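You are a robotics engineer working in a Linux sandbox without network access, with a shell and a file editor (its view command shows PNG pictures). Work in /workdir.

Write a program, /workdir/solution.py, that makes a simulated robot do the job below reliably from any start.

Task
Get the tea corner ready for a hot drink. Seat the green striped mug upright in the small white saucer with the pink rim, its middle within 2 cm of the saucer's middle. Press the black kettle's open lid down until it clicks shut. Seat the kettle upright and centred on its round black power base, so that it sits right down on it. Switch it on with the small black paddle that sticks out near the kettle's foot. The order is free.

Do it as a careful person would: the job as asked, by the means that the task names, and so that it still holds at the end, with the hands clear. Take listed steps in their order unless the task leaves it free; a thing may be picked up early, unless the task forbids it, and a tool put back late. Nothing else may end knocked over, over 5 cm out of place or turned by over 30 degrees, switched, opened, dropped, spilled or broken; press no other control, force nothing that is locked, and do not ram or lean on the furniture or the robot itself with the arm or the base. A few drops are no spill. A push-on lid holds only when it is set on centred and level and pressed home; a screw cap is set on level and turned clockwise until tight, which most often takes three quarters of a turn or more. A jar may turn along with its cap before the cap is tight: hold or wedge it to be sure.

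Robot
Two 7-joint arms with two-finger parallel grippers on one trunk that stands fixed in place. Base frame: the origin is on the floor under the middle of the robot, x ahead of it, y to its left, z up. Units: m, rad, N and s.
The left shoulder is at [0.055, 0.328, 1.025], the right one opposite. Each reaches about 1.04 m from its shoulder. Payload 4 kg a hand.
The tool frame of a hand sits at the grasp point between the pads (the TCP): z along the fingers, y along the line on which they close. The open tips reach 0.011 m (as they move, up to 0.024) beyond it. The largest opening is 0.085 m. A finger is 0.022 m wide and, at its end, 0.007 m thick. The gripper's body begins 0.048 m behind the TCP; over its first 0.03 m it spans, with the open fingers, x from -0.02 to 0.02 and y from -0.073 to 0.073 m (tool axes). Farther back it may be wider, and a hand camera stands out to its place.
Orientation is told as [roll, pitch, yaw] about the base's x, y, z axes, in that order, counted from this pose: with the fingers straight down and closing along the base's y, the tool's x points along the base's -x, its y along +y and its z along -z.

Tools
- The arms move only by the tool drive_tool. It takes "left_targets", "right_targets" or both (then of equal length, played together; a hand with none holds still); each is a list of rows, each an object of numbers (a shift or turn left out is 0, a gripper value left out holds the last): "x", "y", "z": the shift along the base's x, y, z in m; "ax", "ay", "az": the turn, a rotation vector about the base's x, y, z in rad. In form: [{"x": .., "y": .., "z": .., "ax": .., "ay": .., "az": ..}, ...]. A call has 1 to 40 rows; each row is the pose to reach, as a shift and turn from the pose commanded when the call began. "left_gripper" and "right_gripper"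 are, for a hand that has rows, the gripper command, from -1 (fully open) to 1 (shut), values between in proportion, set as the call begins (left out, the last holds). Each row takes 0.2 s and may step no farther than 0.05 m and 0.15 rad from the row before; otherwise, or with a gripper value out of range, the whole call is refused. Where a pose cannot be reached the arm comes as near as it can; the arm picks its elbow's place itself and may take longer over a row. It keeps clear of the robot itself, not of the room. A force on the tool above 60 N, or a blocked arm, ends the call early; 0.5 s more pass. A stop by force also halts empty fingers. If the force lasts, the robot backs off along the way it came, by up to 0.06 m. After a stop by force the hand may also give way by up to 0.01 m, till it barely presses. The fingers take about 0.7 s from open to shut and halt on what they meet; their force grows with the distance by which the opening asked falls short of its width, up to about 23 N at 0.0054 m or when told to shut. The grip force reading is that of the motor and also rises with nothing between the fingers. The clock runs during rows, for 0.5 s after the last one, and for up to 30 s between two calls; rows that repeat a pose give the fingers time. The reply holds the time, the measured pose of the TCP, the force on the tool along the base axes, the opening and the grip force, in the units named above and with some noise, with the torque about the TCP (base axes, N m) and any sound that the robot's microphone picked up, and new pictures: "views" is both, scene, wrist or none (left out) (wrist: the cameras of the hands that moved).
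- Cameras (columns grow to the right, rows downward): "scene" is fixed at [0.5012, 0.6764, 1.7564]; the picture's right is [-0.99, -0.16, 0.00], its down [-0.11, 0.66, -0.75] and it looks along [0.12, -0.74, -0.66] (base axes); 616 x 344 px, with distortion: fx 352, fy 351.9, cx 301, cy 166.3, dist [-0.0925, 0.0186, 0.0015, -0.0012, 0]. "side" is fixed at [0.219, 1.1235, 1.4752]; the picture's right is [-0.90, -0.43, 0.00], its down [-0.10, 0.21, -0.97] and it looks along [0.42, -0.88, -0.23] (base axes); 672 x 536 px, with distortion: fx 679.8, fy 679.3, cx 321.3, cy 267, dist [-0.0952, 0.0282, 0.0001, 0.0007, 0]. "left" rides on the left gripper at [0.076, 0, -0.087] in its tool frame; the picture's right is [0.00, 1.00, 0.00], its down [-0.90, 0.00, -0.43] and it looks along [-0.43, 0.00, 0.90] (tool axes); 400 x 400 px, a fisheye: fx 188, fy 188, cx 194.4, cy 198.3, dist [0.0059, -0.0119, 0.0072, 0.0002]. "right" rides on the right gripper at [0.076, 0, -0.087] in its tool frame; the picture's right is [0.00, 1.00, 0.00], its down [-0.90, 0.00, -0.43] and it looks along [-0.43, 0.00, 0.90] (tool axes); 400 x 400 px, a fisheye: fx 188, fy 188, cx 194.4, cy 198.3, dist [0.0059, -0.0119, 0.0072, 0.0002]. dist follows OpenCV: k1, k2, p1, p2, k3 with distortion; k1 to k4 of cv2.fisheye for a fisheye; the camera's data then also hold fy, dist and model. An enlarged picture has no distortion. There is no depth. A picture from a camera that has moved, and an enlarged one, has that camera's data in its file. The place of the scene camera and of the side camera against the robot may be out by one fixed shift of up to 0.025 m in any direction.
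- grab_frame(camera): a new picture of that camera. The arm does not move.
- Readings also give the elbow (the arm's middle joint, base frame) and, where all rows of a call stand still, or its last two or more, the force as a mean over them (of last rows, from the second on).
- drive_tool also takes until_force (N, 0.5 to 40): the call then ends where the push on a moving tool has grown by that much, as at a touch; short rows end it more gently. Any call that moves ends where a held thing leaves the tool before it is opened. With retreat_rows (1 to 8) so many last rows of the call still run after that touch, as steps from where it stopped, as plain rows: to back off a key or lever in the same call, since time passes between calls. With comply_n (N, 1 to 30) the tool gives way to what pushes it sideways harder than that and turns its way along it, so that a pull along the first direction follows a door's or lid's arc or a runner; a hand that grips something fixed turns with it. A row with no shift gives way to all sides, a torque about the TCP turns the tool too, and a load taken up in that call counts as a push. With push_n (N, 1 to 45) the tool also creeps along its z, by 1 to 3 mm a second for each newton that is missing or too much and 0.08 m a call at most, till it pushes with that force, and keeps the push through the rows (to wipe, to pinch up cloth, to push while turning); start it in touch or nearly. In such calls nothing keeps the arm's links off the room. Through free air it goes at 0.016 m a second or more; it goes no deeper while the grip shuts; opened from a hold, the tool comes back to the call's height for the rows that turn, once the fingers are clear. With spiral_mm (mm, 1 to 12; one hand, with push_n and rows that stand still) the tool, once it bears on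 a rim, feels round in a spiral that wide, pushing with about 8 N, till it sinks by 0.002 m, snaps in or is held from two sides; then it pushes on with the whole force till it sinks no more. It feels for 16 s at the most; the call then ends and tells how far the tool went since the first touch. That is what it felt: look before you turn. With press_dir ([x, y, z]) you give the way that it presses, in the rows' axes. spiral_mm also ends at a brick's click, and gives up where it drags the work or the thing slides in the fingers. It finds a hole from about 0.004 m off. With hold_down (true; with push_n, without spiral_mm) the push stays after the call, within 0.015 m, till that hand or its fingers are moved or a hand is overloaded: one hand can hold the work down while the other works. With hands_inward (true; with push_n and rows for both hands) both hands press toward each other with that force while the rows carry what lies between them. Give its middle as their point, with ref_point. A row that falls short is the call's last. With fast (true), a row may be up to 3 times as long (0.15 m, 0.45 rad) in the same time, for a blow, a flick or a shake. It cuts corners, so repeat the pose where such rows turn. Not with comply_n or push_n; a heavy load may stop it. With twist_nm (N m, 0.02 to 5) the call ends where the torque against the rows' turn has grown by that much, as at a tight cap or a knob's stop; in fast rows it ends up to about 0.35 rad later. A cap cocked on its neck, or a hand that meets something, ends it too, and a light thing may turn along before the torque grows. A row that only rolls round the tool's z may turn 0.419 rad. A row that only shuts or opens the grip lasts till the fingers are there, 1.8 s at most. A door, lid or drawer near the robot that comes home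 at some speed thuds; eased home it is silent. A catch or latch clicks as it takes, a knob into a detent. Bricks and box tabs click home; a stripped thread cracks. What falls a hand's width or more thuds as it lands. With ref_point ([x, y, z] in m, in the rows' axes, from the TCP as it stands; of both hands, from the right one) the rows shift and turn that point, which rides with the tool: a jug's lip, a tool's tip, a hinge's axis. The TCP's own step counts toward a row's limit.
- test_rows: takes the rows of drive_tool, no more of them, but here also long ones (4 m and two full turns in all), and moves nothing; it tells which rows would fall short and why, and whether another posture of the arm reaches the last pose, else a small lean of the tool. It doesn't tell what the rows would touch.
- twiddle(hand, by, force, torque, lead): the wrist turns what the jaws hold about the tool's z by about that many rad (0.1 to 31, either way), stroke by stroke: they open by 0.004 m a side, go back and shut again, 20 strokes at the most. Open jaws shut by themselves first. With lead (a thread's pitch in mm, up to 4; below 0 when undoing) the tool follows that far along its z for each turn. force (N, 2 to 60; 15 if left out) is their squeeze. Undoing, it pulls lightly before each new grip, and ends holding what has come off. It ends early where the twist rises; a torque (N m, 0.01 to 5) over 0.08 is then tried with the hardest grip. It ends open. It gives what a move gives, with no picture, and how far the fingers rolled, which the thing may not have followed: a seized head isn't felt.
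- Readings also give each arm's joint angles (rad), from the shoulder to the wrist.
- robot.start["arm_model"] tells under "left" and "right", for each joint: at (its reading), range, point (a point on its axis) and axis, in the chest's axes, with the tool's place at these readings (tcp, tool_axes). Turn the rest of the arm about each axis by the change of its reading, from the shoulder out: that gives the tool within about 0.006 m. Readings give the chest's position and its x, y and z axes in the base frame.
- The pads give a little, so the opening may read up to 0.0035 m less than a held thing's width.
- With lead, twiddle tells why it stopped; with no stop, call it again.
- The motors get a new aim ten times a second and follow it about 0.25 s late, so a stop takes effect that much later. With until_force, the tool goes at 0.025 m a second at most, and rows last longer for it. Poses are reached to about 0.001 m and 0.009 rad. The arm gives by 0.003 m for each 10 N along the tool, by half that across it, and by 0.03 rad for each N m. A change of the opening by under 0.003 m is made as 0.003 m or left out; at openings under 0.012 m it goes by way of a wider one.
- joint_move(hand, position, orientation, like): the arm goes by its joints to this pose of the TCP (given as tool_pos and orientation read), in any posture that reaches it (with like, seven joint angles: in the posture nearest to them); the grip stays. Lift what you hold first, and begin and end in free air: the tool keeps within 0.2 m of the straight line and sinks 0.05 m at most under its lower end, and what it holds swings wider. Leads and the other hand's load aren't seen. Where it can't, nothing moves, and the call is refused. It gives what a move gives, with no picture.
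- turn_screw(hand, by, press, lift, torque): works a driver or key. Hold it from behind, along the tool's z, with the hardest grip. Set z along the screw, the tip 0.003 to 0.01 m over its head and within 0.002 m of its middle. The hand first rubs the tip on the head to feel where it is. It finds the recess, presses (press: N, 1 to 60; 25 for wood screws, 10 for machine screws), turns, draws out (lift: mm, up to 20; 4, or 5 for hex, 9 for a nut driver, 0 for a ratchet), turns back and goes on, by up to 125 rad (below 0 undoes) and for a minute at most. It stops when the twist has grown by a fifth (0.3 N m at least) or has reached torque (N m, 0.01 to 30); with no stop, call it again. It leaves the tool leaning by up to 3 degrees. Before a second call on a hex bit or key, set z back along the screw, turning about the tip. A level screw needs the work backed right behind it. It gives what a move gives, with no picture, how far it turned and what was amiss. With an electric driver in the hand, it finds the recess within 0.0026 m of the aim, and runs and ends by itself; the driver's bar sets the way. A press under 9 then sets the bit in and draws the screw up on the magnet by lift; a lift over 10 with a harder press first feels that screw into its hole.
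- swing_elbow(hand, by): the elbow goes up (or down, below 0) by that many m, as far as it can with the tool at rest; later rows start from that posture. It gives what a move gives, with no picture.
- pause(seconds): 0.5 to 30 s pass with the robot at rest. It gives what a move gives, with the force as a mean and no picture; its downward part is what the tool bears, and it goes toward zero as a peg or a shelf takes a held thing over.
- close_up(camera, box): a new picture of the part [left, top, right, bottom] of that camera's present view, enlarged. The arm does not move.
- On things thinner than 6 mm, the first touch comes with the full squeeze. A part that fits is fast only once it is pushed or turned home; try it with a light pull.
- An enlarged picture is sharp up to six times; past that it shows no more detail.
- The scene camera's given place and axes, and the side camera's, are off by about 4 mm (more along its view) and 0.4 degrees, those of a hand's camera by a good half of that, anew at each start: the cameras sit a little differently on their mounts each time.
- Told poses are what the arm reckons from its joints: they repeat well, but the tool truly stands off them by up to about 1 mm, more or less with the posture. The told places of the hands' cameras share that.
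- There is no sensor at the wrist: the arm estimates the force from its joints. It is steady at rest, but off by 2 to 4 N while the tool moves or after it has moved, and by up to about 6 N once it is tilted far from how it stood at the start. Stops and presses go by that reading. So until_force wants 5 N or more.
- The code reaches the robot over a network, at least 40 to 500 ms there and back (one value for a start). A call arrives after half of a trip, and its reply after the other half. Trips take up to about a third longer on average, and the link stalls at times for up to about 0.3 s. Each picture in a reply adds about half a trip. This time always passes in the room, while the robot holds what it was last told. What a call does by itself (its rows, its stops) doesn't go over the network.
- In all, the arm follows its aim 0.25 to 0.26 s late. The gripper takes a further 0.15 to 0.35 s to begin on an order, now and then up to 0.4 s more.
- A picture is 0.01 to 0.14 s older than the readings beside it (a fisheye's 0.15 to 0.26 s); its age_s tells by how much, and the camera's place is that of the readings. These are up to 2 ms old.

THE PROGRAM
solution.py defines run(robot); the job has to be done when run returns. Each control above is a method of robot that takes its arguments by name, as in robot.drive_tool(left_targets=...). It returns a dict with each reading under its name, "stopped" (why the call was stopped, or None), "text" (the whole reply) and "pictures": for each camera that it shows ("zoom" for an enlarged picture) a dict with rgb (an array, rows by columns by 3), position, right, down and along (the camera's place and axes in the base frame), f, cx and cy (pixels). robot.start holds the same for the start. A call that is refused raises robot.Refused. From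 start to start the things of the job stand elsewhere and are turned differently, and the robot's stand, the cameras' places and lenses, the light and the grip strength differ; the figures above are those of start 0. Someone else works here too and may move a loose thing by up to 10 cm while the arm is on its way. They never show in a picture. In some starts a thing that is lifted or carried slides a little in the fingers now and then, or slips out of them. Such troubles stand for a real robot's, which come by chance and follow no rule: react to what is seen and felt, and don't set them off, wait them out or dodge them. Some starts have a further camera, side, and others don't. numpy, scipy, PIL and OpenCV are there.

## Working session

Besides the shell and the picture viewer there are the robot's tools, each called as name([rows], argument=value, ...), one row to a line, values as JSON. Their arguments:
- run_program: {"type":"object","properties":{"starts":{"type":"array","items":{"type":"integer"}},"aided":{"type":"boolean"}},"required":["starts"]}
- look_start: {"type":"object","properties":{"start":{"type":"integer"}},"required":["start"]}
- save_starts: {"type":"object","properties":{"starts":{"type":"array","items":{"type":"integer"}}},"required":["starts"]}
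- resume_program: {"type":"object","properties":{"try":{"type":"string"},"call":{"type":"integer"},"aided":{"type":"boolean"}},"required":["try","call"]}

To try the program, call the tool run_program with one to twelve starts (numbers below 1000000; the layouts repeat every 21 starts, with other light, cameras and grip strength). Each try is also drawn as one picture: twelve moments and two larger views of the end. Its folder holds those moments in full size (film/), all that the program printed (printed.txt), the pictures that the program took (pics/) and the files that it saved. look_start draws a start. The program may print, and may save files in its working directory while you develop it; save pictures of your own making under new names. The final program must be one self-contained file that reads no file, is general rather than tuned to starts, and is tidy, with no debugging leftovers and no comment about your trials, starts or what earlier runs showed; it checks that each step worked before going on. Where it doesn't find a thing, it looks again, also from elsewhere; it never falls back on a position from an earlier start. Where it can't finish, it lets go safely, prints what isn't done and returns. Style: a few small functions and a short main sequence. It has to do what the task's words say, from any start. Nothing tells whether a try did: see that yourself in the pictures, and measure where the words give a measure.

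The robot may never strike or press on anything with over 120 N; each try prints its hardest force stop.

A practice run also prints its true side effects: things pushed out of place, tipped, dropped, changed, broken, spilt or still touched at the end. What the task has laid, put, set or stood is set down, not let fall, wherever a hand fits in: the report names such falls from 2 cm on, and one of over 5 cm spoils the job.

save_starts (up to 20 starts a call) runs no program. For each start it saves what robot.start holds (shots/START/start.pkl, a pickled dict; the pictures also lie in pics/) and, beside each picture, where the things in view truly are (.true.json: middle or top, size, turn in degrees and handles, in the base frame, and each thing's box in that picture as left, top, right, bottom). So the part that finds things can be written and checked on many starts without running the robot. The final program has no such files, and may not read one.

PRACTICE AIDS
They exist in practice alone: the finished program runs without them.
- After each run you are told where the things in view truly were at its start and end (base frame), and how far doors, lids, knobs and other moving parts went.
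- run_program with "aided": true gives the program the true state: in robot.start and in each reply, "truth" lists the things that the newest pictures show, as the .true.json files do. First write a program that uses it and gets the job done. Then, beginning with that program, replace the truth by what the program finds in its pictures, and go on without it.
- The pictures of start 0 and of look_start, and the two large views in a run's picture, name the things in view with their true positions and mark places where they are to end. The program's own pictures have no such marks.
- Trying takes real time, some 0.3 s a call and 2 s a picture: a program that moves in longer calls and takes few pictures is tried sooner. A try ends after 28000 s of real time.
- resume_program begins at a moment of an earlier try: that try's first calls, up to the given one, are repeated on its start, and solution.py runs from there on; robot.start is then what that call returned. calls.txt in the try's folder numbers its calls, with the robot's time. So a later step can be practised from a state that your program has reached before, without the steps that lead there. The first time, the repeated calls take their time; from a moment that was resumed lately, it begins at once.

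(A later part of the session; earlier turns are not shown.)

run_program(starts=[172,173,174,175,176,177,178,179,180,181,182,183])

```text
start 172: the program ran to its end; ended at 353 s after 172 calls; force stops 0; side effects: none; picture: runs/050_start172/film.png
truly, at the start (base frame, m): green mug middle [0.752, 0.363, 0.993], turned 180.0 degrees; rose saucer middle [0.858, 0.086, 0.955], turned -102.0 degrees; kettle lid middle [0.645, -0.109, 1.209], turned to 81.9 degrees (shut 0.0, open 82.0); kettle middle [0.667, -0.103, 1.047], turned -166.0 degrees; kettle base top [0.746, -0.345, 0.962], turned -94.0 degrees; kettle switch middle [0.62, -0.019, 0.967], turned to -0.0 degrees (shut 0.0, open 14.0); kettle base middle [0.746, -0.345, 0.956], turned -24.0 degrees
truly, at the end (base frame, m): green mug middle [0.843, 0.097, 1.0], turned 145.0 degrees; rose saucer middle [0.858, 0.086, 0.955], turned -102.0 degrees; kettle lid middle [0.742, -0.347, 1.17], turned to -0.0 degrees (shut 0.0, open 82.0); kettle middle [0.719, -0.338, 1.063], turned 161.0 degrees; kettle base top [0.746, -0.345, 0.962], turned -94.0 degrees; kettle switch middle [0.726, -0.243, 0.974], turned to 14.0 degrees (shut 0.0, open 14.0)
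truly, parts that move: kettle lid turns from 0 (shut) to 82 (open) degrees: 81.9 at the start, -0 to 81.9 on the way, -0 at the end; kettle switch turns from 0 (shut) to 14 (open) degrees: -0 at the start, -0 to 14 on the way, 14 at the end; pull-out table slides from 0 (shut) to 340 (open) mm: 0 at the start, 0 to 0 on the way, 0 at the end; egg cup drawer slides from 0 (shut) to 350 (open) mm: 0 at the start, 0 to 0 on the way, 0 at the end; odds drawer slides from 0 (shut) to 350 (open) mm: 0 at the start, 0 to 0 on the way, 0 at the end; tea box lid turns from 0 (shut) to 92 (open) degrees: -0 at the start, -0 to -0 on the way, -0 at the end; bread bin lid turns from 0 (shut) to 78 (open) degrees: -0 at the start, -0 to -0 on the way, -0 at the end; cutlery drawer slides from 0 (shut) to 350 (open) mm: 0 at the start, 0 to 0 on the way, 0 at the end
The tea corner is ready.

start 173: the program ran to its end; ended at 330 s after 190 calls; force stops 0; side effects: none; picture: runs/050_start173/film.png
truly, at the start (base frame, m): green mug middle [0.684, 0.24, 0.993], turned 180.0 degrees; rose saucer middle [0.808, -0.042, 0.955], turned 62.0 degrees; kettle lid middle [0.563, -0.038, 1.209], turned to 81.9 degrees (shut 0.0, open 82.0); kettle middle [0.574, -0.018, 1.047], turned -120.0 degrees; kettle base top [0.643, -0.28, 0.962], turned -111.0 degrees; kettle switch middle [0.481, 0.007, 0.967], turned to -0.0 degrees (shut 0.0, open 14.0); kettle base middle [0.643, -0.28, 0.956], turned -41.0 degrees
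truly, at the end (base frame, m): green mug middle [0.793, -0.031, 1.0], turned 145.0 degrees; rose saucer middle [0.808, -0.042, 0.955], turned 62.0 degrees; kettle lid middle [0.641, -0.283, 1.17], turned to -0.0 degrees (shut 0.0, open 82.0); kettle middle [0.624, -0.302, 1.063], turned -130.0 degrees; kettle switch middle [0.538, -0.261, 0.974], turned to 14.0 degrees (shut 0.0, open 14.0); kettle base middle [0.643, -0.28, 0.956], turned -41.0 degrees
truly, parts that move: kettle lid turns from 0 (shut) to 82 (open) degrees: 81.9 at the start, -0 to 81.9 on the way, -0 at the end; kettle switch turns from 0 (shut) to 14 (open) degrees: -0 at the start, -0 to 14 on the way, 14 at the end; pull-out table slides from 0 (shut) to 340 (open) mm: 0 at the start, 0 to 0 on the way, 0 at the end; egg cup drawer slides from 0 (shut) to 350 (open) mm: 0 at the start, 0 to 0 on the way, 0 at the end; odds drawer slides from 0 (shut) to 350 (open) mm: 0 at the start, 0 to 0 on the way, 0 at the end; tea box lid turns from 0 (shut) to 92 (open) degrees: -0 at the start, -0 to -0 on the way, -0 at the end
The tea corner is ready.

start 174: the program ran to its end; ended at 271 s after 176 calls; force stops 0; side effects: none; picture: runs/050_start174/film.png
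truly, at the start (base frame, m): green mug middle [0.626, 0.3, 0.993], turned 180.0 degrees; rose saucer middle [0.625, 0.013, 0.955], turned -176.0 degrees; kettle lid middle [0.579, -0.131, 1.209], turned to 81.9 degrees (shut 0.0, open 82.0); kettle middle [0.601, -0.13, 1.047], turned -180.0 degrees; kettle base top [0.674, -0.331, 0.962], turned 115.0 degrees; kettle switch middle [0.577, -0.037, 0.967], turned to -0.0 degrees (shut 0.0, open 14.0); kettle base middle [0.674, -0.331, 0.956], turned -175.0 degrees
truly, at the end (base frame, m): green mug middle [0.613, 0.027, 1.0], turned 133.0 degrees; rose saucer middle [0.626, 0.013, 0.955], turned -176.0 degrees; kettle lid middle [0.673, -0.332, 1.17], turned to -0.0 degrees (shut 0.0, open 82.0); kettle middle [0.649, -0.323, 1.063], turned 160.0 degrees; kettle base top [0.674, -0.331, 0.962], turned 115.0 degrees; kettle switch middle [0.659, -0.228, 0.974], turned to 14.0 degrees (shut 0.0, open 14.0); kettle base middle [0.674, -0.331, 0.956], turned -175.0 degrees
truly, parts that move: kettle lid turns from 0 (shut) to 82 (open) degrees: 81.9 at the start, -0 to 81.9 on the way, -0 at the end; kettle switch turns from 0 (shut) to 14 (open) degrees: -0 at the start, -0 to 14 on the way, 14 at the end; pull-out table slides from 0 (shut) to 340 (open) mm: 0 at the start, 0 to 0 on the way, 0 at the end; egg cup drawer slides from 0 (shut) to 350 (open) mm: 0 at the start, 0 to 0 on the way, 0 at the end; odds drawer slides from 0 (shut) to 350 (open) mm: 0 at the start, 0 to 0 on the way, 0 at the end; bread bin lid turns from 0 (shut) to 78 (open) degrees: -0 at the start, -0 to -0 on the way, -0 at the end; cutlery drawer slides from 0 (shut) to 350 (open) mm: 0 at the start, 0 to 0 on the way, 0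 at the end; tea box lid turns from 0 (shut) to 92 (open) degrees: -0 at the start, -0 to -0 on the way, -0 at the end
The tea corner is ready.

start 175: the program ran to its end; ended at 321 s after 167 calls; force stops 0; side effects: none; picture: runs/050_start175/film.png
truly, at the start (base frame, m): green mug middle [0.597, 0.369, 0.993], turned 180.0 degrees; rose saucer middle [0.608, 0.103, 0.955], turned -165.0 degrees; kettle lid middle [0.626, -0.127, 1.209], turned to 81.9 degrees (shut 0.0, open 82.0); kettle middle [0.644, -0.14, 1.047], turned 145.0 degrees; kettle base top [0.69, -0.379, 0.962], turned -66.0 degrees; kettle switch middle [0.677, -0.049, 0.967], turned to -0.0 degrees (shut 0.0, open 14.0); kettle base middle [0.69, -0.379, 0.956], turned 4.0 degrees
truly, at the end (base frame, m): green mug middle [0.595, 0.117, 1.0], turned 133.0 degrees; rose saucer middle [0.608, 0.103, 0.955], turned -165.0 degrees; kettle lid middle [0.689, -0.377, 1.17], turned to -0.0 degrees (shut 0.0, open 82.0); kettle middle [0.665, -0.368, 1.063], turned 161.0 degrees; kettle switch middle [0.672, -0.273, 0.974], turned to 14.0 degrees (shut 0.0, open 14.0); kettle base middle [0.69, -0.379, 0.956], turned 4.0 degrees
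truly, parts that move: kettle lid turns from 0 (shut) to 82 (open) degrees: 81.9 at the start, -0 to 81.9 on the way, -0 at the end; kettle switch turns from 0 (shut) to 14 (open) degrees: -0 at the start, -0 to 14 on the way, 14 at the end; pull-out table slides from 0 (shut) to 340 (open) mm: 0 at the start, 0 to 0 on the way, 0 at the end; odds drawer slides from 0 (shut) to 350 (open) mm: 0 at the start, 0 to 0 on the way, 0 at the end; egg cup drawer slides from 0 (shut) to 350 (open) mm: 0 at the start, 0 to 0 on the way, 0 at the end; tea box lid turns from 0 (shut) to 92 (open) degrees: -0 at the start, -0 to -0 on the way, -0 at the end; bread bin lid turns from 0 (shut) to 78 (open) degrees: -0 at the start, -0 to -0 on the way, -0 at the end; cutlery drawer slides from 0 (shut) to 350 (open) mm: 0 at the start, 0 to 0 on the way, 0 at the end
The tea corner is ready.

start 176: the program ran to its end; ended at 316 s after 166 calls; force stops 0; side effects: none; picture: runs/050_start176/film.png
truly, at the start (base frame, m): green mug middle [0.797, 0.419, 0.993], turned 180.0 degrees; rose saucer middle [0.816, 0.141, 0.955], turned 72.0 degrees; kettle lid middle [0.565, 0.096, 1.209], turned to 81.9 degrees (shut 0.0, open 82.0); kettle middle [0.587, 0.098, 1.047], turned -176.0 degrees; kettle base top [0.625, -0.247, 0.962], turned 128.0 degrees; kettle switch middle [0.556, 0.189, 0.967], turned to -0.0 degrees (shut 0.0, open 14.0); kettle base middle [0.625, -0.247, 0.956], turned -162.0 degrees
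truly, at the end (base frame, m): green mug middle [0.802, 0.154, 1.0], turned 135.0 degrees; rose saucer middle [0.815, 0.141, 0.955], turned 73.0 degrees; kettle lid middle [0.622, -0.248, 1.17], turned to -0.0 degrees (shut 0.0, open 82.0); kettle middle [0.599, -0.238, 1.063], turned 160.0 degrees; kettle base top [0.625, -0.247, 0.962], turned 128.0 degrees; kettle switch middle [0.608, -0.144, 0.974], turned to 14.0 degrees (shut 0.0, open 14.0); kettle base middle [0.625, -0.247, 0.956], turned -162.0 degrees
truly, parts that move: kettle lid turns from 0 (shut) to 82 (open) degrees: 81.9 at the start, -0 to 81.9 on the way, -0 at the end; kettle switch turns from 0 (shut) to 14 (open) degrees: -0 at the start, -0 to 14 on the way, 14 at the end; pull-out table slides from 0 (shut) to 340 (open) mm: 0 at the start, 0 to 0 on the way, 0 at the end; strip lamp switch turns from 0 (shut) to 18 (open) degrees: 0 at the start, 0 to 0 on the way, 0 at the end; odds drawer slides from 0 (shut) to 350 (open) mm: 0 at the start, 0 to 0 on the way, 0 at the end; egg cup drawer slides from 0 (shut) to 350 (open) mm: 0 at the start, 0 to 0 on the way, 0 at the end; bread bin lid turns from 0 (shut) to 78 (open) degrees: -0 at the start, -0 to -0 on the way, -0 at the end; cutlery drawer slides from 0 (shut) to 350 (open) mm: 0 at the start, 0 to 0 on the way, 0 at the end
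The tea corner is ready.

start 177: the program ran to its end; ended at 300 s after 178 calls; force stops 0; side effects: none; picture: runs/050_start177/film.png
truly, at the start (base frame, m): green mug middle [0.66, 0.31, 0.993], turned 180.0 degrees; rose saucer middle [0.788, 0.113, 0.955], turned 114.0 degrees; kettle lid middle [0.705, -0.12, 1.209], turned to 81.9 degrees (shut 0.0, open 82.0); kettle middle [0.723, -0.105, 1.047], turned -141.0 degrees; kettle base top [0.775, -0.478, 0.962], turned -4.0 degrees; kettle switch middle [0.645, -0.048, 0.967], turned to -0.0 degrees (shut 0.0, open 14.0)
truly, at the end (base frame, m): green mug middle [0.773, 0.124, 1.0], turned 145.0 degrees; rose saucer middle [0.788, 0.113, 0.955], turned 114.0 degrees; kettle lid middle [0.773, -0.475, 1.17], turned to -0.0 degrees (shut 0.0, open 82.0); kettle middle [0.756, -0.495, 1.063], turned -130.0 degrees; kettle base top [0.775, -0.478, 0.962], turned -4.0 degrees; kettle switch middle [0.67, -0.455, 0.974], turned to 14.0 degrees (shut 0.0, open 14.0)
truly, parts that move: kettle lid turns from 0 (shut) to 82 (open) degrees: 81.9 at the start, -0 to 81.9 on the way, -0 at the end; kettle switch turns from 0 (shut) to 14 (open) degrees: -0 at the start, -0 to 14 on the way, 14 at the end; pull-out table slides from 0 (shut) to 340 (open) mm: 0 at the start, 0 to 0 on the way, 0 at the end; odds drawer slides from 0 (shut) to 350 (open) mm: 0 at the start, 0 to 0 on the way, 0 at the end; egg cup drawer slides from 0 (shut) to 350 (open) mm: 0 at the start, 0 to 0 on the way, 0 at the end; tea box lid turns from 0 (shut) to 92 (open) degrees: -0 at the start, -0 to -0 on the way, -0 at the end; bread bin lid turns from 0 (shut) to 78 (open) degrees: -0 at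 the start, -0 to -0 on the way, -0 at the end; cutlery drawer slides from 0 (shut) to 350 (open) mm: 0 at the start, 0 to 0 on the way, 0 at the end
The tea corner is ready.

start 178: the program ran to its end; ended at 365 s after 188 calls; force stops 0; side effects: none; picture: runs/050_start178/film.png
truly, at the start (base frame, m): green mug middle [0.639, 0.234, 0.993], turned 180.0 degrees; rose saucer middle [0.64, 0.066, 0.955], turned 13.0 degrees; kettle lid middle [0.589, -0.089, 1.209], turned to 81.9 degrees (shut 0.0, open 82.0); kettle middle [0.611, -0.088, 1.047], turned 179.0 degrees; kettle base top [0.672, -0.322, 0.962], turned -10.0 degrees; kettle switch middle [0.588, 0.005, 0.967], turned to -0.0 degrees (shut 0.0, open 14.0); kettle base middle [0.672, -0.322, 0.956], turned 60.0 degrees
truly, at the end (base frame, m): green mug middle [0.628, 0.081, 1.0], turned 129.0 degrees; rose saucer middle [0.64, 0.066, 0.955], turned 12.0 degrees; kettle lid middle [0.666, -0.322, 1.17], turned to -0.0 degrees (shut 0.0, open 82.0); kettle middle [0.643, -0.312, 1.063], turned 158.0 degrees; kettle base top [0.672, -0.322, 0.962], turned -10.0 degrees; kettle switch middle [0.655, -0.217, 0.974], turned to 14.0 degrees (shut 0.0, open 14.0); kettle base middle [0.672, -0.322, 0.956], turned 60.0 degrees
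truly, parts that move: kettle lid turns from 0 (shut) to 82 (open) degrees: 81.9 at the start, -0 to 81.9 on the way, -0 at the end; kettle switch turns from 0 (shut) to 14 (open) degrees: -0 at the start, -0 to 14 on the way, 14 at the end; pull-out table slides from 0 (shut) to 340 (open) mm: 0 at the start, 0 to 0 on the way, 0 at the end; egg cup drawer slides from 0 (shut) to 350 (open) mm: 0 at the start, 0 to 0 on the way, 0 at the end; odds drawer slides from 0 (shut) to 350 (open) mm: 0 at the start, 0 to 0 on the way, 0 at the end; tea box lid turns from 0 (shut) to 92 (open) degrees: -0 at the start, -0 to -0 on the way, -0 at the end
The tea corner is ready.

start 179: the program ran to its end; ended at 319 s after 184 calls; force stops 0; side effects: none; picture: runs/050_start179/film.png
truly, at the start (base frame, m): green mug middle [0.632, 0.259, 0.993], turned 180.0 degrees; rose saucer middle [0.675, 0.098, 0.955], turned 82.0 degrees; kettle lid middle [0.628, -0.11, 1.209], turned to 81.9 degrees (shut 0.0, open 82.0); kettle middle [0.649, -0.103, 1.047], turned -163.0 degrees; kettle base top [0.839, -0.343, 0.962], turned -168.0 degrees; kettle switch middle [0.599, -0.021, 0.967], turned to -0.0 degrees (shut 0.0, open 14.0)
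truly, at the end (base frame, m): green mug middle [0.669, 0.116, 1.0], turned 108.0 degrees; rose saucer middle [0.675, 0.098, 0.955], turned 82.0 degrees; kettle lid middle [0.835, -0.344, 1.17], turned to -0.0 degrees (shut 0.0, open 82.0); kettle middle [0.811, -0.335, 1.063], turned 161.0 degrees; kettle base top [0.839, -0.343, 0.962], turned -168.0 degrees; kettle switch middle [0.818, -0.24, 0.974], turned to 14.0 degrees (shut 0.0, open 14.0)
truly, parts that move: kettle lid turns from 0 (shut) to 82 (open) degrees: 81.9 at the start, -0 to 81.9 on the way, -0 at the end; kettle switch turns from 0 (shut) to 14 (open) degrees: -0 at the start, -0 to 14 on the way, 14 at the end; pull-out table slides from 0 (shut) to 340 (open) mm: 0 at the start, 0 to 0 on the way, 0 at the end; egg cup drawer slides from 0 (shut) to 350 (open) mm: 0 at the start, 0 to 0 on the way, 0 at the end; odds drawer slides from 0 (shut) to 350 (open) mm: 0 at the start, 0 to 0 on the way, 0 at the end; tea box lid turns from 0 (shut) to 92 (open) degrees: -0 at the start, -0 to -0 on the way, -0 at the end; bread bin lid turns from 0 (shut) to 78 (open) degrees: -0 at the start, -0 to -0 on the way, -0 at the end
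The tea corner is ready.

start 180: the program ran to its end; ended at 351 s after 172 calls; force stops 0; side effects: none; picture: runs/050_start180/film.png
truly, at the start (base frame, m): green mug middle [0.766, 0.367, 0.993], turned 180.0 degrees; rose saucer middle [0.582, 0.141, 0.955], turned -23.0 degrees; kettle lid middle [0.6, -0.089, 1.209], turned to 81.9 degrees (shut 0.0, open 82.0); kettle middle [0.622, -0.085, 1.047], turned -171.0 degrees; kettle base top [0.672, -0.369, 0.962], turned -117.0 degrees; kettle switch middle [0.584, 0.003, 0.967], turned to -0.0 degrees (shut 0.0, open 14.0); kettle base middle [0.672, -0.369, 0.956], turned -47.0 degrees
truly, at the end (base frame, m): green mug middle [0.579, 0.159, 1.0], turned 100.0 degrees; rose saucer middle [0.582, 0.141, 0.955], turned -23.0 degrees; kettle lid middle [0.673, -0.368, 1.17], turned to -0.0 degrees (shut 0.0, open 82.0); kettle middle [0.649, -0.359, 1.063], turned 161.0 degrees; kettle base top [0.672, -0.369, 0.962], turned -117.0 degrees; kettle switch middle [0.656, -0.264, 0.974], turned to 14.0 degrees (shut 0.0, open 14.0); kettle base middle [0.672, -0.369, 0.956], turned -47.0 degrees
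truly, parts that move: kettle lid turns from 0 (shut) to 82 (open) degrees: 81.9 at the start, -0 to 81.9 on the way, -0 at the end; kettle switch turns from 0 (shut) to 14 (open) degrees: -0 at the start, -0 to 14 on the way, 14 at the end; pull-out table slides from 0 (shut) to 340 (open) mm: 0 at the start, 0 to 0 on the way, 0 at the end; egg cup drawer slides from 0 (shut) to 350 (open) mm: 0 at the start, 0 to 0 on the way, 0 at the end; odds drawer slides from 0 (shut) to 350 (open) mm: 0 at the start, 0 to 0 on the way, 0 at the end; tea box lid turns from 0 (shut) to 92 (open) degrees: -0 at the start, -0 to -0 on the way, -0 at the end; left microwave door turns from 0 (shut) to 100 (open) degrees: 0 at the start, 0 to 0 on the way, 0 at the end; bread bin lid turns from 0 (shut) to 78 (open) degrees: -0 at the start, -0 to -0 on the way, -0 at the end
The tea corner is ready.

start 181: the program ran to its end; ended at 276 s after 173 calls; force stops 0; side effects: none; picture: runs/050_start181/film.png
truly, at the start (base frame, m): green mug middle [0.604, 0.279, 0.993], turned 180.0 degrees; rose saucer middle [0.789, -0.009, 0.955], turned 170.0 degrees; kettle lid middle [0.569, 0.009, 1.209], turned to 81.9 degrees (shut 0.0, open 82.0); kettle middle [0.571, -0.013, 1.047], turned 94.0 degrees; kettle base top [0.664, -0.364, 0.962], turned -144.0 degrees; kettle switch middle [0.662, 0.018, 0.967], turned to -0.0 degrees (shut 0.0, open 14.0); kettle base middle [0.664, -0.364, 0.956], turned -74.0 degrees
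truly, at the end (base frame, m): green mug middle [0.774, 0.002, 1.0], turned 145.0 degrees; rose saucer middle [0.789, -0.009, 0.955], turned 170.0 degrees; kettle lid middle [0.66, -0.365, 1.17], turned to -0.0 degrees (shut 0.0, open 82.0); kettle middle [0.636, -0.356, 1.063], turned 160.0 degrees; kettle base top [0.664, -0.364, 0.962], turned -144.0 degrees; kettle switch middle [0.645, -0.261, 0.974], turned to 14.0 degrees (shut 0.0, open 14.0); kettle base middle [0.664, -0.364, 0.956], turned -74.0 degrees
truly, parts that move: kettle lid turns from 0 (shut) to 82 (open) degrees: 81.9 at the start, -0 to 81.9 on the way, -0 at the end; kettle switch turns from 0 (shut) to 14 (open) degrees: -0 at the start, -0 to 14 on the way, 14 at the end; pull-out table slides from 0 (shut) to 340 (open) mm: 0 at the start, 0 to 0 on the way, 0 at the end; odds drawer slides from 0 (shut) to 350 (open) mm: 0 at the start, 0 to 0 on the way, 0 at the end; egg cup drawer slides from 0 (shut) to 350 (open) mm: 0 at the start, 0 to 0 on the way, 0 at the end; tea box lid turns from 0 (shut) to 92 (open) degrees: -0 at the start, -0 to -0 on the way, -0 at the end; bread bin lid turns from 0 (shut) to 78 (open) degrees: -0 at the start, -0 to -0 on the way, -0 at the end; cutlery drawer slides from 0 (shut) to 350 (open) mm: 0 at the start, 0 to 0 on the way, 0 at the end
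The tea corner is ready.

start 182: the program ran to its end; ended at 341 s after 173 calls; force stops 0; side effects: none; picture: runs/050_start182/film.png
truly, at the start (base frame, m): green mug middle [0.564, 0.38, 0.993], turned 180.0 degrees; rose saucer middle [0.666, 0.087, 0.955], turned -14.0 degrees; kettle lid middle [0.625, -0.072, 1.209], turned to 81.9 degrees (shut 0.0, open 82.0); kettle middle [0.647, -0.072, 1.047], turned 179.0 degrees; kettle base top [0.673, -0.36, 0.962], turned -116.0 degrees; kettle switch middle [0.625, 0.021, 0.967], turned to -0.0 degrees (shut 0.0, open 14.0); kettle base middle [0.673, -0.36, 0.956], turned -46.0 degrees
truly, at the end (base frame, m): green mug middle [0.65, 0.098, 1.0], turned 144.0 degrees; rose saucer middle [0.666, 0.087, 0.955], turned -14.0 degrees; kettle lid middle [0.67, -0.362, 1.17], turned to -0.0 degrees (shut 0.0, open 82.0); kettle middle [0.647, -0.353, 1.063], turned 160.0 degrees; kettle switch middle [0.655, -0.258, 0.974], turned to 14.0 degrees (shut 0.0, open 14.0); kettle base middle [0.673, -0.36, 0.956], turned -46.0 degrees
truly, parts that move: kettle lid turns from 0 (shut) to 82 (open) degrees: 81.9 at the start, -0 to 81.9 on the way, -0 at the end; kettle switch turns from 0 (shut) to 14 (open) degrees: -0 at the start, -0 to 14 on the way, 14 at the end; pull-out table slides from 0 (shut) to 340 (open) mm: 0 at the start, 0 to 0 on the way, 0 at the end; egg cup drawer slides from 0 (shut) to 350 (open) mm: 0 at the start, 0 to 0 on the way, 0 at the end; odds drawer slides from 0 (shut) to 350 (open) mm: 0 at the start, 0 to 0 on the way, 0 at the end; tea box lid turns from 0 (shut) to 92 (open) degrees: -0 at the start, -0 to -0 on the way, -0 at the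 end; bread bin lid turns from 0 (shut) to 78 (open) degrees: -0 at the start, -0 to -0 on the way, -0 at the end; cutlery drawer slides from 0 (shut) to 350 (open) mm: 0 at the start, 0 to 0 on the way, 0 at the end
The tea corner is ready.

start 183: the program ran to its end; ended at 366 s after 218 calls; force stops 0; side effects: none; picture: runs/050_start183/film.png
truly, at the start (base frame, m): green mug middle [0.545, 0.483, 0.993], turned 180.0 degrees; rose saucer middle [0.767, 0.211, 0.955], turned 25.0 degrees; kettle lid middle [0.562, -0.049, 1.209], turned to 81.9 degrees (shut 0.0, open 82.0); kettle middle [0.56, -0.071, 1.047], turned 83.0 degrees; kettle base top [0.641, -0.334, 0.962], turned -118.0 degrees; kettle switch middle [0.655, -0.059, 0.967], turned to -0.0 degrees (shut 0.0, open 14.0); kettle base middle [0.641, -0.334, 0.956], turned -48.0 degrees
truly, at the end (base frame, m): green mug middle [0.753, 0.225, 1.0], turned 132.0 degrees; rose saucer middle [0.766, 0.211, 0.955], turned 25.0 degrees; kettle lid middle [0.636, -0.34, 1.17], turned to -0.0 degrees (shut 0.0, open 82.0); kettle middle [0.613, -0.329, 1.063], turned 155.0 degrees; kettle base top [0.643, -0.338, 0.962], turned -120.0 degrees; kettle switch middle [0.63, -0.235, 0.974], turned to 14.0 degrees (shut 0.0, open 14.0); kettle base middle [0.643, -0.338, 0.956], turned -50.0 degrees
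truly, parts that move: kettle lid turns from 0 (shut) to 82 (open) degrees: 81.9 at the start, -0 to 81.9 on the way, -0 at the end; kettle switch turns from 0 (shut) to 14 (open) degrees: -0 at the start, -0 to 14 on the way, 14 at the end; pull-out table slides from 0 (shut) to 340 (open) mm: 0 at the start, 0 to 0 on the way, 0 at the end; odds drawer slides from 0 (shut) to 350 (open) mm: 0 at the start, 0 to 0 on the way, 0 at the end; egg cup drawer slides from 0 (shut) to 350 (open) mm: 0 at the start, 0 to 0 on the way, 0 at the end; bread bin lid turns from 0 (shut) to 78 (open) degrees: -0 at the start, -0 to -0 on the way, -0 at the end; cutlery drawer slides from 0 (shut) to 350 (open) mm: 0 at the start, 0 to 0 on the way, 0 at the end; tea box lid turns from 0 (shut) to 92 (open) degrees: -0 at the start, -0 to -0 on the way, -0 at the end
Seat the mug in the saucer: the mug slid down in the fingers.
Seat the mug in the saucer: the mug slid down in the fingers.
The tea corner is ready.
```

run_program(starts=[331,185,186,187,188,189,190,191,192,193,194,352])

```text
start 331: the program ran to its end; ended at 341 s after 207 calls; force stops 0; side effects: none; picture: runs/051_start331/film.png
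truly, at the start (base frame, m): green mug middle [0.794, 0.398, 0.993], turned 180.0 degrees; rose saucer middle [0.857, 0.19, 0.955], turned 30.0 degrees; kettle lid middle [0.624, -0.019, 1.209], turned to 81.9 degrees (shut 0.0, open 82.0); kettle middle [0.641, -0.004, 1.047], turned -139.0 degrees; kettle base top [0.776, -0.26, 0.962], turned 12.0 degrees; kettle switch middle [0.562, 0.051, 0.967], turned to -0.0 degrees (shut 0.0, open 14.0); kettle base middle [0.776, -0.26, 0.956], turned 82.0 degrees
truly, at the end (base frame, m): green mug middle [0.844, 0.204, 1.0], turned 132.0 degrees; rose saucer middle [0.856, 0.19, 0.955], turned 31.0 degrees; kettle lid middle [0.805, -0.262, 1.17], turned to -0.0 degrees (shut 0.0, open 82.0); kettle middle [0.787, -0.281, 1.063], turned -133.0 degrees; kettle base top [0.805, -0.255, 0.962], turned -10.0 degrees; kettle switch middle [0.703, -0.236, 0.974], turned to 14.0 degrees (shut 0.0, open 14.0)
truly, parts that move: kettle lid turns from 0 (shut) to 82 (open) degrees: 81.9 at the start, -0 to 81.9 on the way, -0 at the end; kettle switch turns from 0 (shut) to 14 (open) degrees: -0 at the start, -0 to 14 on the way, 14 at the end; pull-out table slides from 0 (shut) to 340 (open) mm: 0 at the start, 0 to 0 on the way, 0 at the end; odds drawer slides from 0 (shut) to 350 (open) mm: 0 at the start, 0 to 0 on the way, 0 at the end; egg cup drawer slides from 0 (shut) to 350 (open) mm: 0 at the start, 0 to 0 on the way, 0 at the end; tea box lid turns from 0 (shut) to 92 (open) degrees: -0 at the start, -0 to -0 on the way, -0 at the end; bread bin lid turns from 0 (shut) to 78 (open) degrees: -0 at the start, -0 to -0 on the way, -0 at the end; cutlery drawer slides from 0 (shut) to 350 (open) mm: 0 at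 the start, 0 to 0 on the way, 0 at the end
The tea corner is ready.

start 185: the program ran to its end; ended at 339 s after 193 calls; force stops 0; side effects: none; picture: runs/051_start185/film.png
truly, at the start (base frame, m): green mug middle [0.759, 0.39, 0.993], turned 180.0 degrees; rose saucer middle [0.815, -0.026, 0.955], turned 0.0 degrees; kettle lid middle [0.628, -0.004, 1.209], turned to 81.9 degrees (shut 0.0, open 82.0); kettle middle [0.627, -0.026, 1.047], turned 87.0 degrees; kettle base top [0.731, -0.381, 0.962], turned -64.0 degrees; kettle switch middle [0.721, -0.007, 0.967], turned to -0.0 degrees (shut 0.0, open 14.0); kettle base middle [0.731, -0.381, 0.956], turned 6.0 degrees
truly, at the end (base frame, m): green mug middle [0.801, -0.014, 1.0], turned 139.0 degrees; rose saucer middle [0.815, -0.026, 0.955], turned 0.0 degrees; kettle lid middle [0.728, -0.383, 1.17], turned to -0.0 degrees (shut 0.0, open 82.0); kettle middle [0.704, -0.375, 1.063], turned 163.0 degrees; kettle base top [0.731, -0.381, 0.962], turned -64.0 degrees; kettle switch middle [0.708, -0.28, 0.974], turned to 14.0 degrees (shut 0.0, open 14.0); kettle base middle [0.731, -0.381, 0.956], turned 6.0 degrees
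truly, parts that move: kettle lid turns from 0 (shut) to 82 (open) degrees: 81.9 at the start, -0 to 81.9 on the way, -0 at the end; kettle switch turns from 0 (shut) to 14 (open) degrees: -0 at the start, -0 to 14 on the way, 14 at the end; pull-out table slides from 0 (shut) to 340 (open) mm: 0 at the start, 0 to 0 on the way, 0 at the end; strip lamp switch turns from 0 (shut) to 18 (open) degrees: 0 at the start, 0 to 0 on the way, 0 at the end; odds drawer slides from 0 (shut) to 350 (open) mm: 0 at the start, 0 to 0 on the way, 0 at the end; egg cup drawer slides from 0 (shut) to 350 (open) mm: 0 at the start, 0 to 0 on the way, 0 at the end; tea box lid turns from 0 (shut) to 92 (open) degrees: -0 at the start, -0 to -0 on the way, -0 at the end; left microwave door turns from 0 (shut) to 100 (open) degrees: 0 at the start, 0 to 0 on the way, 0 at the end
The tea corner is ready.

start 186: the program ran to its end; ended at 240 s after 161 calls; force stops 0; side effects: none; picture: runs/051_start186/film.png
truly, at the start (base frame, m): green mug middle [0.65, 0.397, 0.993], turned 180.0 degrees; rose saucer middle [0.747, 0.167, 0.955], turned -165.0 degrees; kettle lid middle [0.606, -0.103, 1.209], turned to 81.9 degrees (shut 0.0, open 82.0); kettle middle [0.623, -0.088, 1.047], turned -140.0 degrees; kettle base top [0.767, -0.397, 0.962], turned 90.0 degrees; kettle switch middle [0.544, -0.033, 0.967], turned to -0.0 degrees (shut 0.0, open 14.0); kettle base middle [0.767, -0.397, 0.956], turned 160.0 degrees
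truly, at the end (base frame, m): green mug middle [0.731, 0.178, 1.0], turned 146.0 degrees; rose saucer middle [0.746, 0.167, 0.955], turned -165.0 degrees; kettle lid middle [0.764, -0.398, 1.17], turned to -0.0 degrees (shut 0.0, open 82.0); kettle middle [0.747, -0.417, 1.063], turned -129.0 degrees; kettle base top [0.767, -0.397, 0.962], turned 90.0 degrees; kettle switch middle [0.661, -0.377, 0.974], turned to 14.0 degrees (shut 0.0, open 14.0)
truly, parts that move: kettle lid turns from 0 (shut) to 82 (open) degrees: 81.9 at the start, -0 to 81.9 on the way, -0 at the end; kettle switch turns from 0 (shut) to 14 (open) degrees: -0 at the start, -0 to 14 on the way, 14 at the end; pull-out table slides from 0 (shut) to 340 (open) mm: 0 at the start, 0 to 0 on the way, 0 at the end; odds drawer slides from 0 (shut) to 350 (open) mm: 0 at the start, 0 to 0 on the way, 0 at the end; egg cup drawer slides from 0 (shut) to 350 (open) mm: 0 at the start, 0 to 0 on the way, 0 at the end; tea box lid turns from 0 (shut) to 92 (open) degrees: -0 at the start, -0 to -0 on the way, -0 at the end; bread bin lid turns from 0 (shut) to 78 (open) degrees: -0 at the start, -0 to -0 on the way, -0 at the end; cutlery drawer slides from 0 (shut) to 350 (open) mm: 0 at the start, 0 to 0 on the way, 0 at the end
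The tea corner is ready.

start 187: the program ran to its end; ended at 263 s after 167 calls; force stops 0; side effects: none; picture: runs/051_start187/film.png
truly, at the start (base frame, m): green mug middle [0.538, 0.323, 0.993], turned 180.0 degrees; rose saucer middle [0.746, 0.05, 0.955], turned -166.0 degrees; kettle lid middle [0.544, -0.08, 1.209], turned to 81.9 degrees (shut 0.0, open 82.0); kettle middle [0.566, -0.08, 1.047], turned 180.0 degrees; kettle base top [0.735, -0.416, 0.962], turned 39.0 degrees; kettle switch middle [0.542, 0.013, 0.967], turned to -0.0 degrees (shut 0.0, open 14.0); kettle base middle [0.735, -0.416, 0.956], turned 109.0 degrees
truly, at the end (base frame, m): green mug middle [0.73, 0.061, 1.0], turned 145.0 degrees; rose saucer middle [0.745, 0.051, 0.955], turned -166.0 degrees; kettle lid middle [0.732, -0.417, 1.17], turned to -0.0 degrees (shut 0.0, open 82.0); kettle middle [0.708, -0.408, 1.063], turned 161.0 degrees; kettle base top [0.735, -0.416, 0.962], turned 39.0 degrees; kettle switch middle [0.715, -0.313, 0.974], turned to 14.0 degrees (shut 0.0, open 14.0); kettle base middle [0.735, -0.416, 0.956], turned 109.0 degrees
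truly, parts that move: kettle lid turns from 0 (shut) to 82 (open) degrees: 81.9 at the start, -0 to 81.9 on the way, -0 at the end; kettle switch turns from 0 (shut) to 14 (open) degrees: -0 at the start, -0 to 14 on the way, 14 at the end; pull-out table slides from 0 (shut) to 340 (open) mm: 0 at the start, 0 to 0 on the way, 0 at the end; odds drawer slides from 0 (shut) to 350 (open) mm: 0 at the start, 0 to 0 on the way, 0 at the end; egg cup drawer slides from 0 (shut) to 350 (open) mm: 0 at the start, 0 to 0 on the way, 0 at the end; tea box lid turns from 0 (shut) to 92 (open) degrees: -0 at the start, -0 to -0 on the way, -0 at the end; left microwave door turns from 0 (shut) to 100 (open) degrees: 0 at the start, 0 to 0 on the way, 0 at the end; bread bin lid turns from 0 (shut) to 78 (open) degrees: -0 at the start, -0 to -0 on the way, -0 at the end
The tea corner is ready.

start 188: the program ran to its end; ended at 258 s after 164 calls; force stops 0; side effects: none; picture: runs/051_start188/film.png
truly, at the start (base frame, m): green mug middle [0.823, 0.279, 0.993], turned 180.0 degrees; rose saucer middle [0.769, 0.052, 0.955], turned 139.0 degrees; kettle lid middle [0.568, -0.155, 1.209], turned to 81.9 degrees (shut 0.0, open 82.0); kettle middle [0.568, -0.177, 1.047], turned 88.0 degrees; kettle base top [0.746, -0.42, 0.962], turned -150.0 degrees; kettle switch middle [0.662, -0.156, 0.967], turned to -0.0 degrees (shut 0.0, open 14.0); kettle base middle [0.746, -0.42, 0.956], turned -80.0 degrees
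truly, at the end (base frame, m): green mug middle [0.76, 0.069, 1.0], turned 116.0 degrees; rose saucer middle [0.769, 0.053, 0.955], turned 139.0 degrees; kettle lid middle [0.741, -0.417, 1.17], turned to -0.0 degrees (shut 0.0, open 82.0); kettle middle [0.718, -0.408, 1.063], turned 160.0 degrees; kettle base top [0.746, -0.42, 0.962], turned -150.0 degrees; kettle switch middle [0.726, -0.313, 0.974], turned to 14.0 degrees (shut 0.0, open 14.0)
truly, parts that move: kettle lid turns from 0 (shut) to 82 (open) degrees: 81.9 at the start, -0 to 81.9 on the way, -0 at the end; kettle switch turns from 0 (shut) to 14 (open) degrees: -0 at the start, -0 to 14 on the way, 14 at the end; pull-out table slides from 0 (shut) to 340 (open) mm: 0 at the start, 0 to 0 on the way, 0 at the end; odds drawer slides from 0 (shut) to 350 (open) mm: 0 at the start, 0 to 0 on the way, 0 at the end; egg cup drawer slides from 0 (shut) to 350 (open) mm: 0 at the start, 0 to 0 on the way, 0 at the end; tea box lid turns from 0 (shut) to 92 (open) degrees: -0 at the start, -0 to -0 on the way, -0 at the end; left microwave door turns from 0 (shut) to 100 (open) degrees: 0 at the start, 0 to 0 on the way, 0 at the end; bread bin lid turns from 0 (shut) to 78 (open) degrees: -0 at the start, -0 to -0 on the way, -0 at the end
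The tea corner is ready.

start 189: the program ran to its end; ended at 325 s after 173 calls; force stops 0; side effects: none; picture: runs/051_start189/film.png
truly, at the start (base frame, m): green mug middle [0.757, 0.305, 0.993], turned 180.0 degrees; rose saucer middle [0.761, 0.11, 0.955], turned 78.0 degrees; kettle lid middle [0.634, -0.06, 1.209], turned to 81.9 degrees (shut 0.0, open 82.0); kettle middle [0.657, -0.063, 1.047], turned 170.0 degrees; kettle base top [0.682, -0.449, 0.962], turned 103.0 degrees; kettle switch middle [0.648, 0.033, 0.967], turned to -0.0 degrees (shut 0.0, open 14.0); kettle base middle [0.682, -0.449, 0.956], turned 173.0 degrees
truly, at the end (base frame, m): green mug middle [0.749, 0.125, 1.0], turned 129.0 degrees; rose saucer middle [0.761, 0.11, 0.955], turned 77.0 degrees; kettle lid middle [0.678, -0.451, 1.17], turned to -0.0 degrees (shut 0.0, open 82.0); kettle middle [0.654, -0.441, 1.063], turned 160.0 degrees; kettle switch middle [0.663, -0.347, 0.974], turned to 14.0 degrees (shut 0.0, open 14.0); kettle base middle [0.682, -0.449, 0.956], turned 173.0 degrees
truly, parts that move: kettle lid turns from 0 (shut) to 82 (open) degrees: 81.9 at the start, -0 to 81.9 on the way, -0 at the end; kettle switch turns from 0 (shut) to 14 (open) degrees: -0 at the start, -0 to 14 on the way, 14 at the end; pull-out table slides from 0 (shut) to 340 (open) mm: 0 at the start, 0 to 0 on the way, 0 at the end; strip lamp switch turns from 0 (shut) to 18 (open) degrees: 0 at the start, 0 to 0 on the way, 0 at the end; egg cup drawer slides from 0 (shut) to 350 (open) mm: 0 at the start, 0 to 0 on the way, 0 at the end; odds drawer slides from 0 (shut) to 350 (open) mm: 0 at the start, 0 to 0 on the way, 0 at the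 end; tea box lid turns from 0 (shut) to 92 (open) degrees: -0 at the start, -0 to -0 on the way, -0 at the end; left microwave door turns from 0 (shut) to 100 (open) degrees: 0 at the start, 0 to 0 on the way, 0 at the end
The tea corner is ready.

start 190: the program ran to its end; ended at 265 s after 184 calls; force stops 0; side effects: none; picture: runs/051_start190/film.png
truly, at the start (base frame, m): green mug middle [0.612, 0.385, 0.993], turned 180.0 degrees; rose saucer middle [0.716, 0.235, 0.955], turned -20.0 degrees; kettle lid middle [0.578, 0.036, 1.209], turned to 81.9 degrees (shut 0.0, open 82.0); kettle middle [0.6, 0.035, 1.047], turned 176.0 degrees; kettle base top [0.76, -0.209, 0.962], turned 127.0 degrees; kettle switch middle [0.582, 0.13, 0.967], turned to -0.0 degrees (shut 0.0, open 14.0); kettle base middle [0.76, -0.209, 0.956], turned -163.0 degrees
truly, at the end (base frame, m): green mug middle [0.702, 0.246, 1.0], turned 143.0 degrees; rose saucer middle [0.716, 0.235, 0.955], turned -20.0 degrees; kettle lid middle [0.759, -0.211, 1.17], turned to -0.0 degrees (shut 0.0, open 82.0); kettle middle [0.735, -0.202, 1.063], turned 161.0 degrees; kettle base top [0.76, -0.209, 0.962], turned 127.0 degrees; kettle switch middle [0.742, -0.107, 0.974], turned to 14.0 degrees (shut 0.0, open 14.0)
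truly, parts that move: kettle lid turns from 0 (shut) to 82 (open) degrees: 81.9 at the start, -0 to 81.9 on the way, -0 at the end; kettle switch turns from 0 (shut) to 14 (open) degrees: -0 at the start, -0 to 14 on the way, 14 at the end; pull-out table slides from 0 (shut) to 340 (open) mm: 0 at the start, 0 to 0 on the way, 0 at the end; strip lamp switch turns from 0 (shut) to 18 (open) degrees: 0 at the start, 0 to 0 on the way, 0 at the end; odds drawer slides from 0 (shut) to 350 (open) mm: 0 at the start, 0 to 0 on the way, 0 at the end; egg cup drawer slides from 0 (shut) to 350 (open) mm: 0 at the start, 0 to 0 on the way, 0 at the end; tea box lid turns from 0 (shut) to 92 (open) degrees: -0 at the start, -0 to -0 on the way, -0 at the end; bread bin lid turns from 0 (shut) to 78 (open) degrees: -0 at the start, -0 to -0 on the way, -0 at the end
The tea corner is ready.

start 191: the program ran to its end; ended at 355 s after 197 calls; force stops 0; side effects: none; picture: runs/051_start191/film.png
truly, at the start (base frame, m): green mug middle [0.641, 0.311, 0.993], turned 180.0 degrees; rose saucer middle [0.853, 0.232, 0.955], turned -128.0 degrees; kettle lid middle [0.747, -0.023, 1.209], turned to 81.9 degrees (shut 0.0, open 82.0); kettle middle [0.769, -0.021, 1.047], turned -175.0 degrees; kettle base top [0.814, -0.31, 0.962], turned -11.0 degrees; kettle switch middle [0.736, 0.07, 0.967], turned to -0.0 degrees (shut 0.0, open 14.0)
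truly, at the end (base frame, m): green mug middle [0.837, 0.243, 1.0], turned 145.0 degrees; rose saucer middle [0.852, 0.232, 0.955], turned -129.0 degrees; kettle lid middle [0.812, -0.308, 1.17], turned to -0.0 degrees (shut 0.0, open 82.0); kettle middle [0.788, -0.3, 1.063], turned 161.0 degrees; kettle base top [0.814, -0.31, 0.962], turned -11.0 degrees; kettle switch middle [0.795, -0.205, 0.974], turned to 14.0 degrees (shut 0.0, open 14.0)
truly, parts that move: kettle lid turns from 0 (shut) to 82 (open) degrees: 81.9 at the start, -0 to 81.9 on the way, -0 at the end; kettle switch turns from 0 (shut) to 14 (open) degrees: -0 at the start, -0 to 14 on the way, 14 at the end; pull-out table slides from 0 (shut) to 340 (open) mm: 0 at the start, 0 to 0 on the way, 0 at the end; tea box lid turns from 0 (shut) to 92 (open) degrees: -0 at the start, -0 to -0 on the way, -0 at the end; egg cup drawer slides from 0 (shut) to 350 (open) mm: 0 at the start, 0 to 0 on the way, 0 at the end; odds drawer slides from 0 (shut) to 350 (open) mm: 0 at the start, 0 to 0 on the way, 0 at the end; left microwave door turns from 0 (shut) to 100 (open) degrees: 0 at the start, 0 to 0 on the way, 0 at the end; bread bin lid turns from 0 (shut) to 78 (open) degrees: -0 at the start, -0 to -0 on the way, -0 at the end
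The tea corner is ready.

start 192: the program ran to its end; ended at 267 s after 173 calls; force stops 0; side effects: none; picture: runs/051_start192/film.png
truly, at the start (base frame, m): green mug middle [0.705, 0.32, 0.993], turned 180.0 degrees; rose saucer middle [0.802, 0.146, 0.955], turned -96.0 degrees; kettle lid middle [0.629, -0.081, 1.209], turned to 81.9 degrees (shut 0.0, open 82.0); kettle middle [0.651, -0.08, 1.047], turned -180.0 degrees; kettle base top [0.724, -0.266, 0.962], turned 120.0 degrees; kettle switch middle [0.627, 0.013, 0.967], turned to -0.0 degrees (shut 0.0, open 14.0); kettle base middle [0.724, -0.266, 0.956], turned -170.0 degrees
truly, at the end (base frame, m): green mug middle [0.787, 0.157, 1.0], turned 145.0 degrees; rose saucer middle [0.802, 0.146, 0.955], turned -96.0 degrees; kettle lid middle [0.721, -0.267, 1.17], turned to -0.0 degrees (shut 0.0, open 82.0); kettle middle [0.697, -0.258, 1.063], turned 161.0 degrees; kettle base top [0.724, -0.266, 0.962], turned 120.0 degrees; kettle switch middle [0.705, -0.163, 0.974], turned to 14.0 degrees (shut 0.0, open 14.0)
truly, parts that move: kettle lid turns from 0 (shut) to 82 (open) degrees: 81.9 at the start, -0 to 81.9 on the way, -0 at the end; kettle switch turns from 0 (shut) to 14 (open) degrees: -0 at the start, -0 to 14 on the way, 14 at the end; pull-out table slides from 0 (shut) to 340 (open) mm: 0 at the start, 0 to 0 on the way, 0 at the end; egg cup drawer slides from 0 (shut) to 350 (open) mm: 0 at the start, 0 to 0 on the way, 0 at the end; odds drawer slides from 0 (shut) to 350 (open) mm: 0 at the start, 0 to 0 on the way, 0 at the end; bread bin lid turns from 0 (shut) to 78 (open) degrees: -0 at the start, -0 to -0 on the way, -0 at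 the end; strip lamp switch turns from 0 (shut) to 18 (open) degrees: 0 at the start, 0 to 0 on the way, 0 at the end
The tea corner is ready.

start 193: the program ran to its end; ended at 290 s after 171 calls; force stops 0; side effects: none; picture: runs/051_start193/film.png
truly, at the start (base frame, m): green mug middle [0.752, 0.363, 0.993], turned 180.0 degrees; rose saucer middle [0.858, 0.086, 0.955], turned -102.0 degrees; kettle lid middle [0.645, -0.109, 1.209], turned to 81.9 degrees (shut 0.0, open 82.0); kettle middle [0.667, -0.103, 1.047], turned -166.0 degrees; kettle base top [0.746, -0.345, 0.962], turned -94.0 degrees; kettle switch middle [0.62, -0.019, 0.967], turned to -0.0 degrees (shut 0.0, open 14.0); kettle base middle [0.746, -0.345, 0.956], turned -24.0 degrees
truly, at the end (base frame, m): green mug middle [0.843, 0.097, 1.0], turned 145.0 degrees; rose saucer middle [0.858, 0.086, 0.955], turned -102.0 degrees; kettle lid middle [0.743, -0.343, 1.17], turned to -0.0 degrees (shut 0.0, open 82.0); kettle middle [0.719, -0.334, 1.063], turned 160.0 degrees; kettle base top [0.746, -0.345, 0.962], turned -94.0 degrees; kettle switch middle [0.728, -0.239, 0.974], turned to 14.0 degrees (shut 0.0, open 14.0)
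truly, parts that move: kettle lid turns from 0 (shut) to 82 (open) degrees: 81.9 at the start, -0 to 81.9 on the way, -0 at the end; kettle switch turns from 0 (shut) to 14 (open) degrees: -0 at the start, -0 to 14 on the way, 14 at the end; pull-out table slides from 0 (shut) to 340 (open) mm: 0 at the start, 0 to 0 on the way, 0 at the end; egg cup drawer slides from 0 (shut) to 350 (open) mm: 0 at the start, 0 to 0 on the way, 0 at the end; odds drawer slides from 0 (shut) to 350 (open) mm: 0 at the start, 0 to 0 on the way, 0 at the end; tea box lid turns from 0 (shut) to 92 (open) degrees: -0 at the start, -0 to -0 on the way, -0 at the end; bread bin lid turns from 0 (shut) to 78 (open) degrees: -0 at the start, -0 to -0 on the way, -0 at the end; cutlery drawer slides from 0 (shut) to 350 (open) mm: 0 at the start, 0 to 0 on the way, 0 at the end
The tea corner is ready.

start 194: the program ran to its end; ended at 282 s after 185 calls; force stops 0; side effects: none; picture: runs/051_start194/film.png
truly, at the start (base frame, m): green mug middle [0.684, 0.24, 0.993], turned 180.0 degrees; rose saucer middle [0.808, -0.042, 0.955], turned 62.0 degrees; kettle lid middle [0.563, -0.038, 1.209], turned to 81.9 degrees (shut 0.0, open 82.0); kettle middle [0.574, -0.018, 1.047], turned -120.0 degrees; kettle base top [0.643, -0.28, 0.962], turned -111.0 degrees; kettle switch middle [0.481, 0.007, 0.967], turned to -0.0 degrees (shut 0.0, open 14.0); kettle base middle [0.643, -0.28, 0.956], turned -41.0 degrees
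truly, at the end (base frame, m): green mug middle [0.793, -0.031, 1.0], turned 145.0 degrees; rose saucer middle [0.808, -0.041, 0.955], turned 62.0 degrees; kettle lid middle [0.64, -0.278, 1.17], turned to -0.0 degrees (shut 0.0, open 82.0); kettle middle [0.623, -0.297, 1.064], turned -130.0 degrees; kettle base top [0.643, -0.28, 0.962], turned -111.0 degrees; kettle switch middle [0.537, -0.256, 0.974], turned to 14.0 degrees (shut 0.0, open 14.0); kettle base middle [0.643, -0.28, 0.956], turned -41.0 degrees
truly, parts that move: kettle lid turns from 0 (shut) to 82 (open) degrees: 81.9 at the start, -0 to 81.9 on the way, -0 at the end; kettle switch turns from 0 (shut) to 14 (open) degrees: -0 at the start, -0 to 14 on the way, 14 at the end; pull-out table slides from 0 (shut) to 340 (open) mm: 0 at the start, 0 to 0 on the way, 0 at the end; egg cup drawer slides from 0 (shut) to 350 (open) mm: 0 at the start, 0 to 0 on the way, 0 at the end; odds drawer slides from 0 (shut) to 350 (open) mm: 0 at the start, 0 to 0 on the way, 0 at the end; tea box lid turns from 0 (shut) to 92 (open) degrees: -0 at the start, -0 to -0 on the way, -0 at the end; strip lamp switch turns from 0 (shut) to 18 (open) degrees: 0 at the start, 0 to 0 on the way, 0 at the end
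The tea corner is ready.

start 352: the program ran to its end; ended at 316 s after 175 calls; force stops 0; side effects: none; picture: runs/051_start352/film.png
truly, at the start (base frame, m): green mug middle [0.794, 0.398, 0.993], turned 180.0 degrees; rose saucer middle [0.857, 0.19, 0.955], turned 30.0 degrees; kettle lid middle [0.624, -0.019, 1.209], turned to 81.9 degrees (shut 0.0, open 82.0); kettle middle [0.641, -0.004, 1.047], turned -139.0 degrees; kettle base top [0.776, -0.26, 0.962], turned 12.0 degrees; kettle switch middle [0.562, 0.051, 0.967], turned to -0.0 degrees (shut 0.0, open 14.0); kettle base middle [0.776, -0.26, 0.956], turned 82.0 degrees
truly, at the end (base frame, m): green mug middle [0.841, 0.2, 1.0], turned 146.0 degrees; rose saucer middle [0.856, 0.19, 0.955], turned 30.0 degrees; kettle lid middle [0.802, -0.261, 1.17], turned to -0.0 degrees (shut 0.0, open 82.0); kettle middle [0.784, -0.279, 1.063], turned -134.0 degrees; kettle base top [0.805, -0.256, 0.962], turned -9.0 degrees; kettle switch middle [0.702, -0.232, 0.974], turned to 14.0 degrees (shut 0.0, open 14.0)
truly, parts that move: kettle lid turns from 0 (shut) to 82 (open) degrees: 81.9 at the start, -0 to 81.9 on the way, -0 at the end; kettle switch turns from 0 (shut) to 14 (open) degrees: -0 at the start, -0 to 14 on the way, 14 at the end; pull-out table slides from 0 (shut) to 340 (open) mm: 0 at the start, 0 to 0 on the way, 0 at the end; odds drawer slides from 0 (shut) to 350 (open) mm: 0 at the start, 0 to 0 on the way, 0 at the end; egg cup drawer slides from 0 (shut) to 350 (open) mm: 0 at the start, 0 to 0 on the way, 0 at the end; tea box lid turns from 0 (shut) to 92 (open) degrees: -0 at the start, -0 to -0 on the way, -0 at the end; bread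 bin lid turns from 0 (shut) to 78 (open) degrees: -0 at the start, -0 to -0 on the way, -0 at the end; cutlery drawer slides from 0 (shut) to 350 (open) mm: 0 at the start, 0 to 0 on the way, 0 at the end
The tea corner is ready.
```

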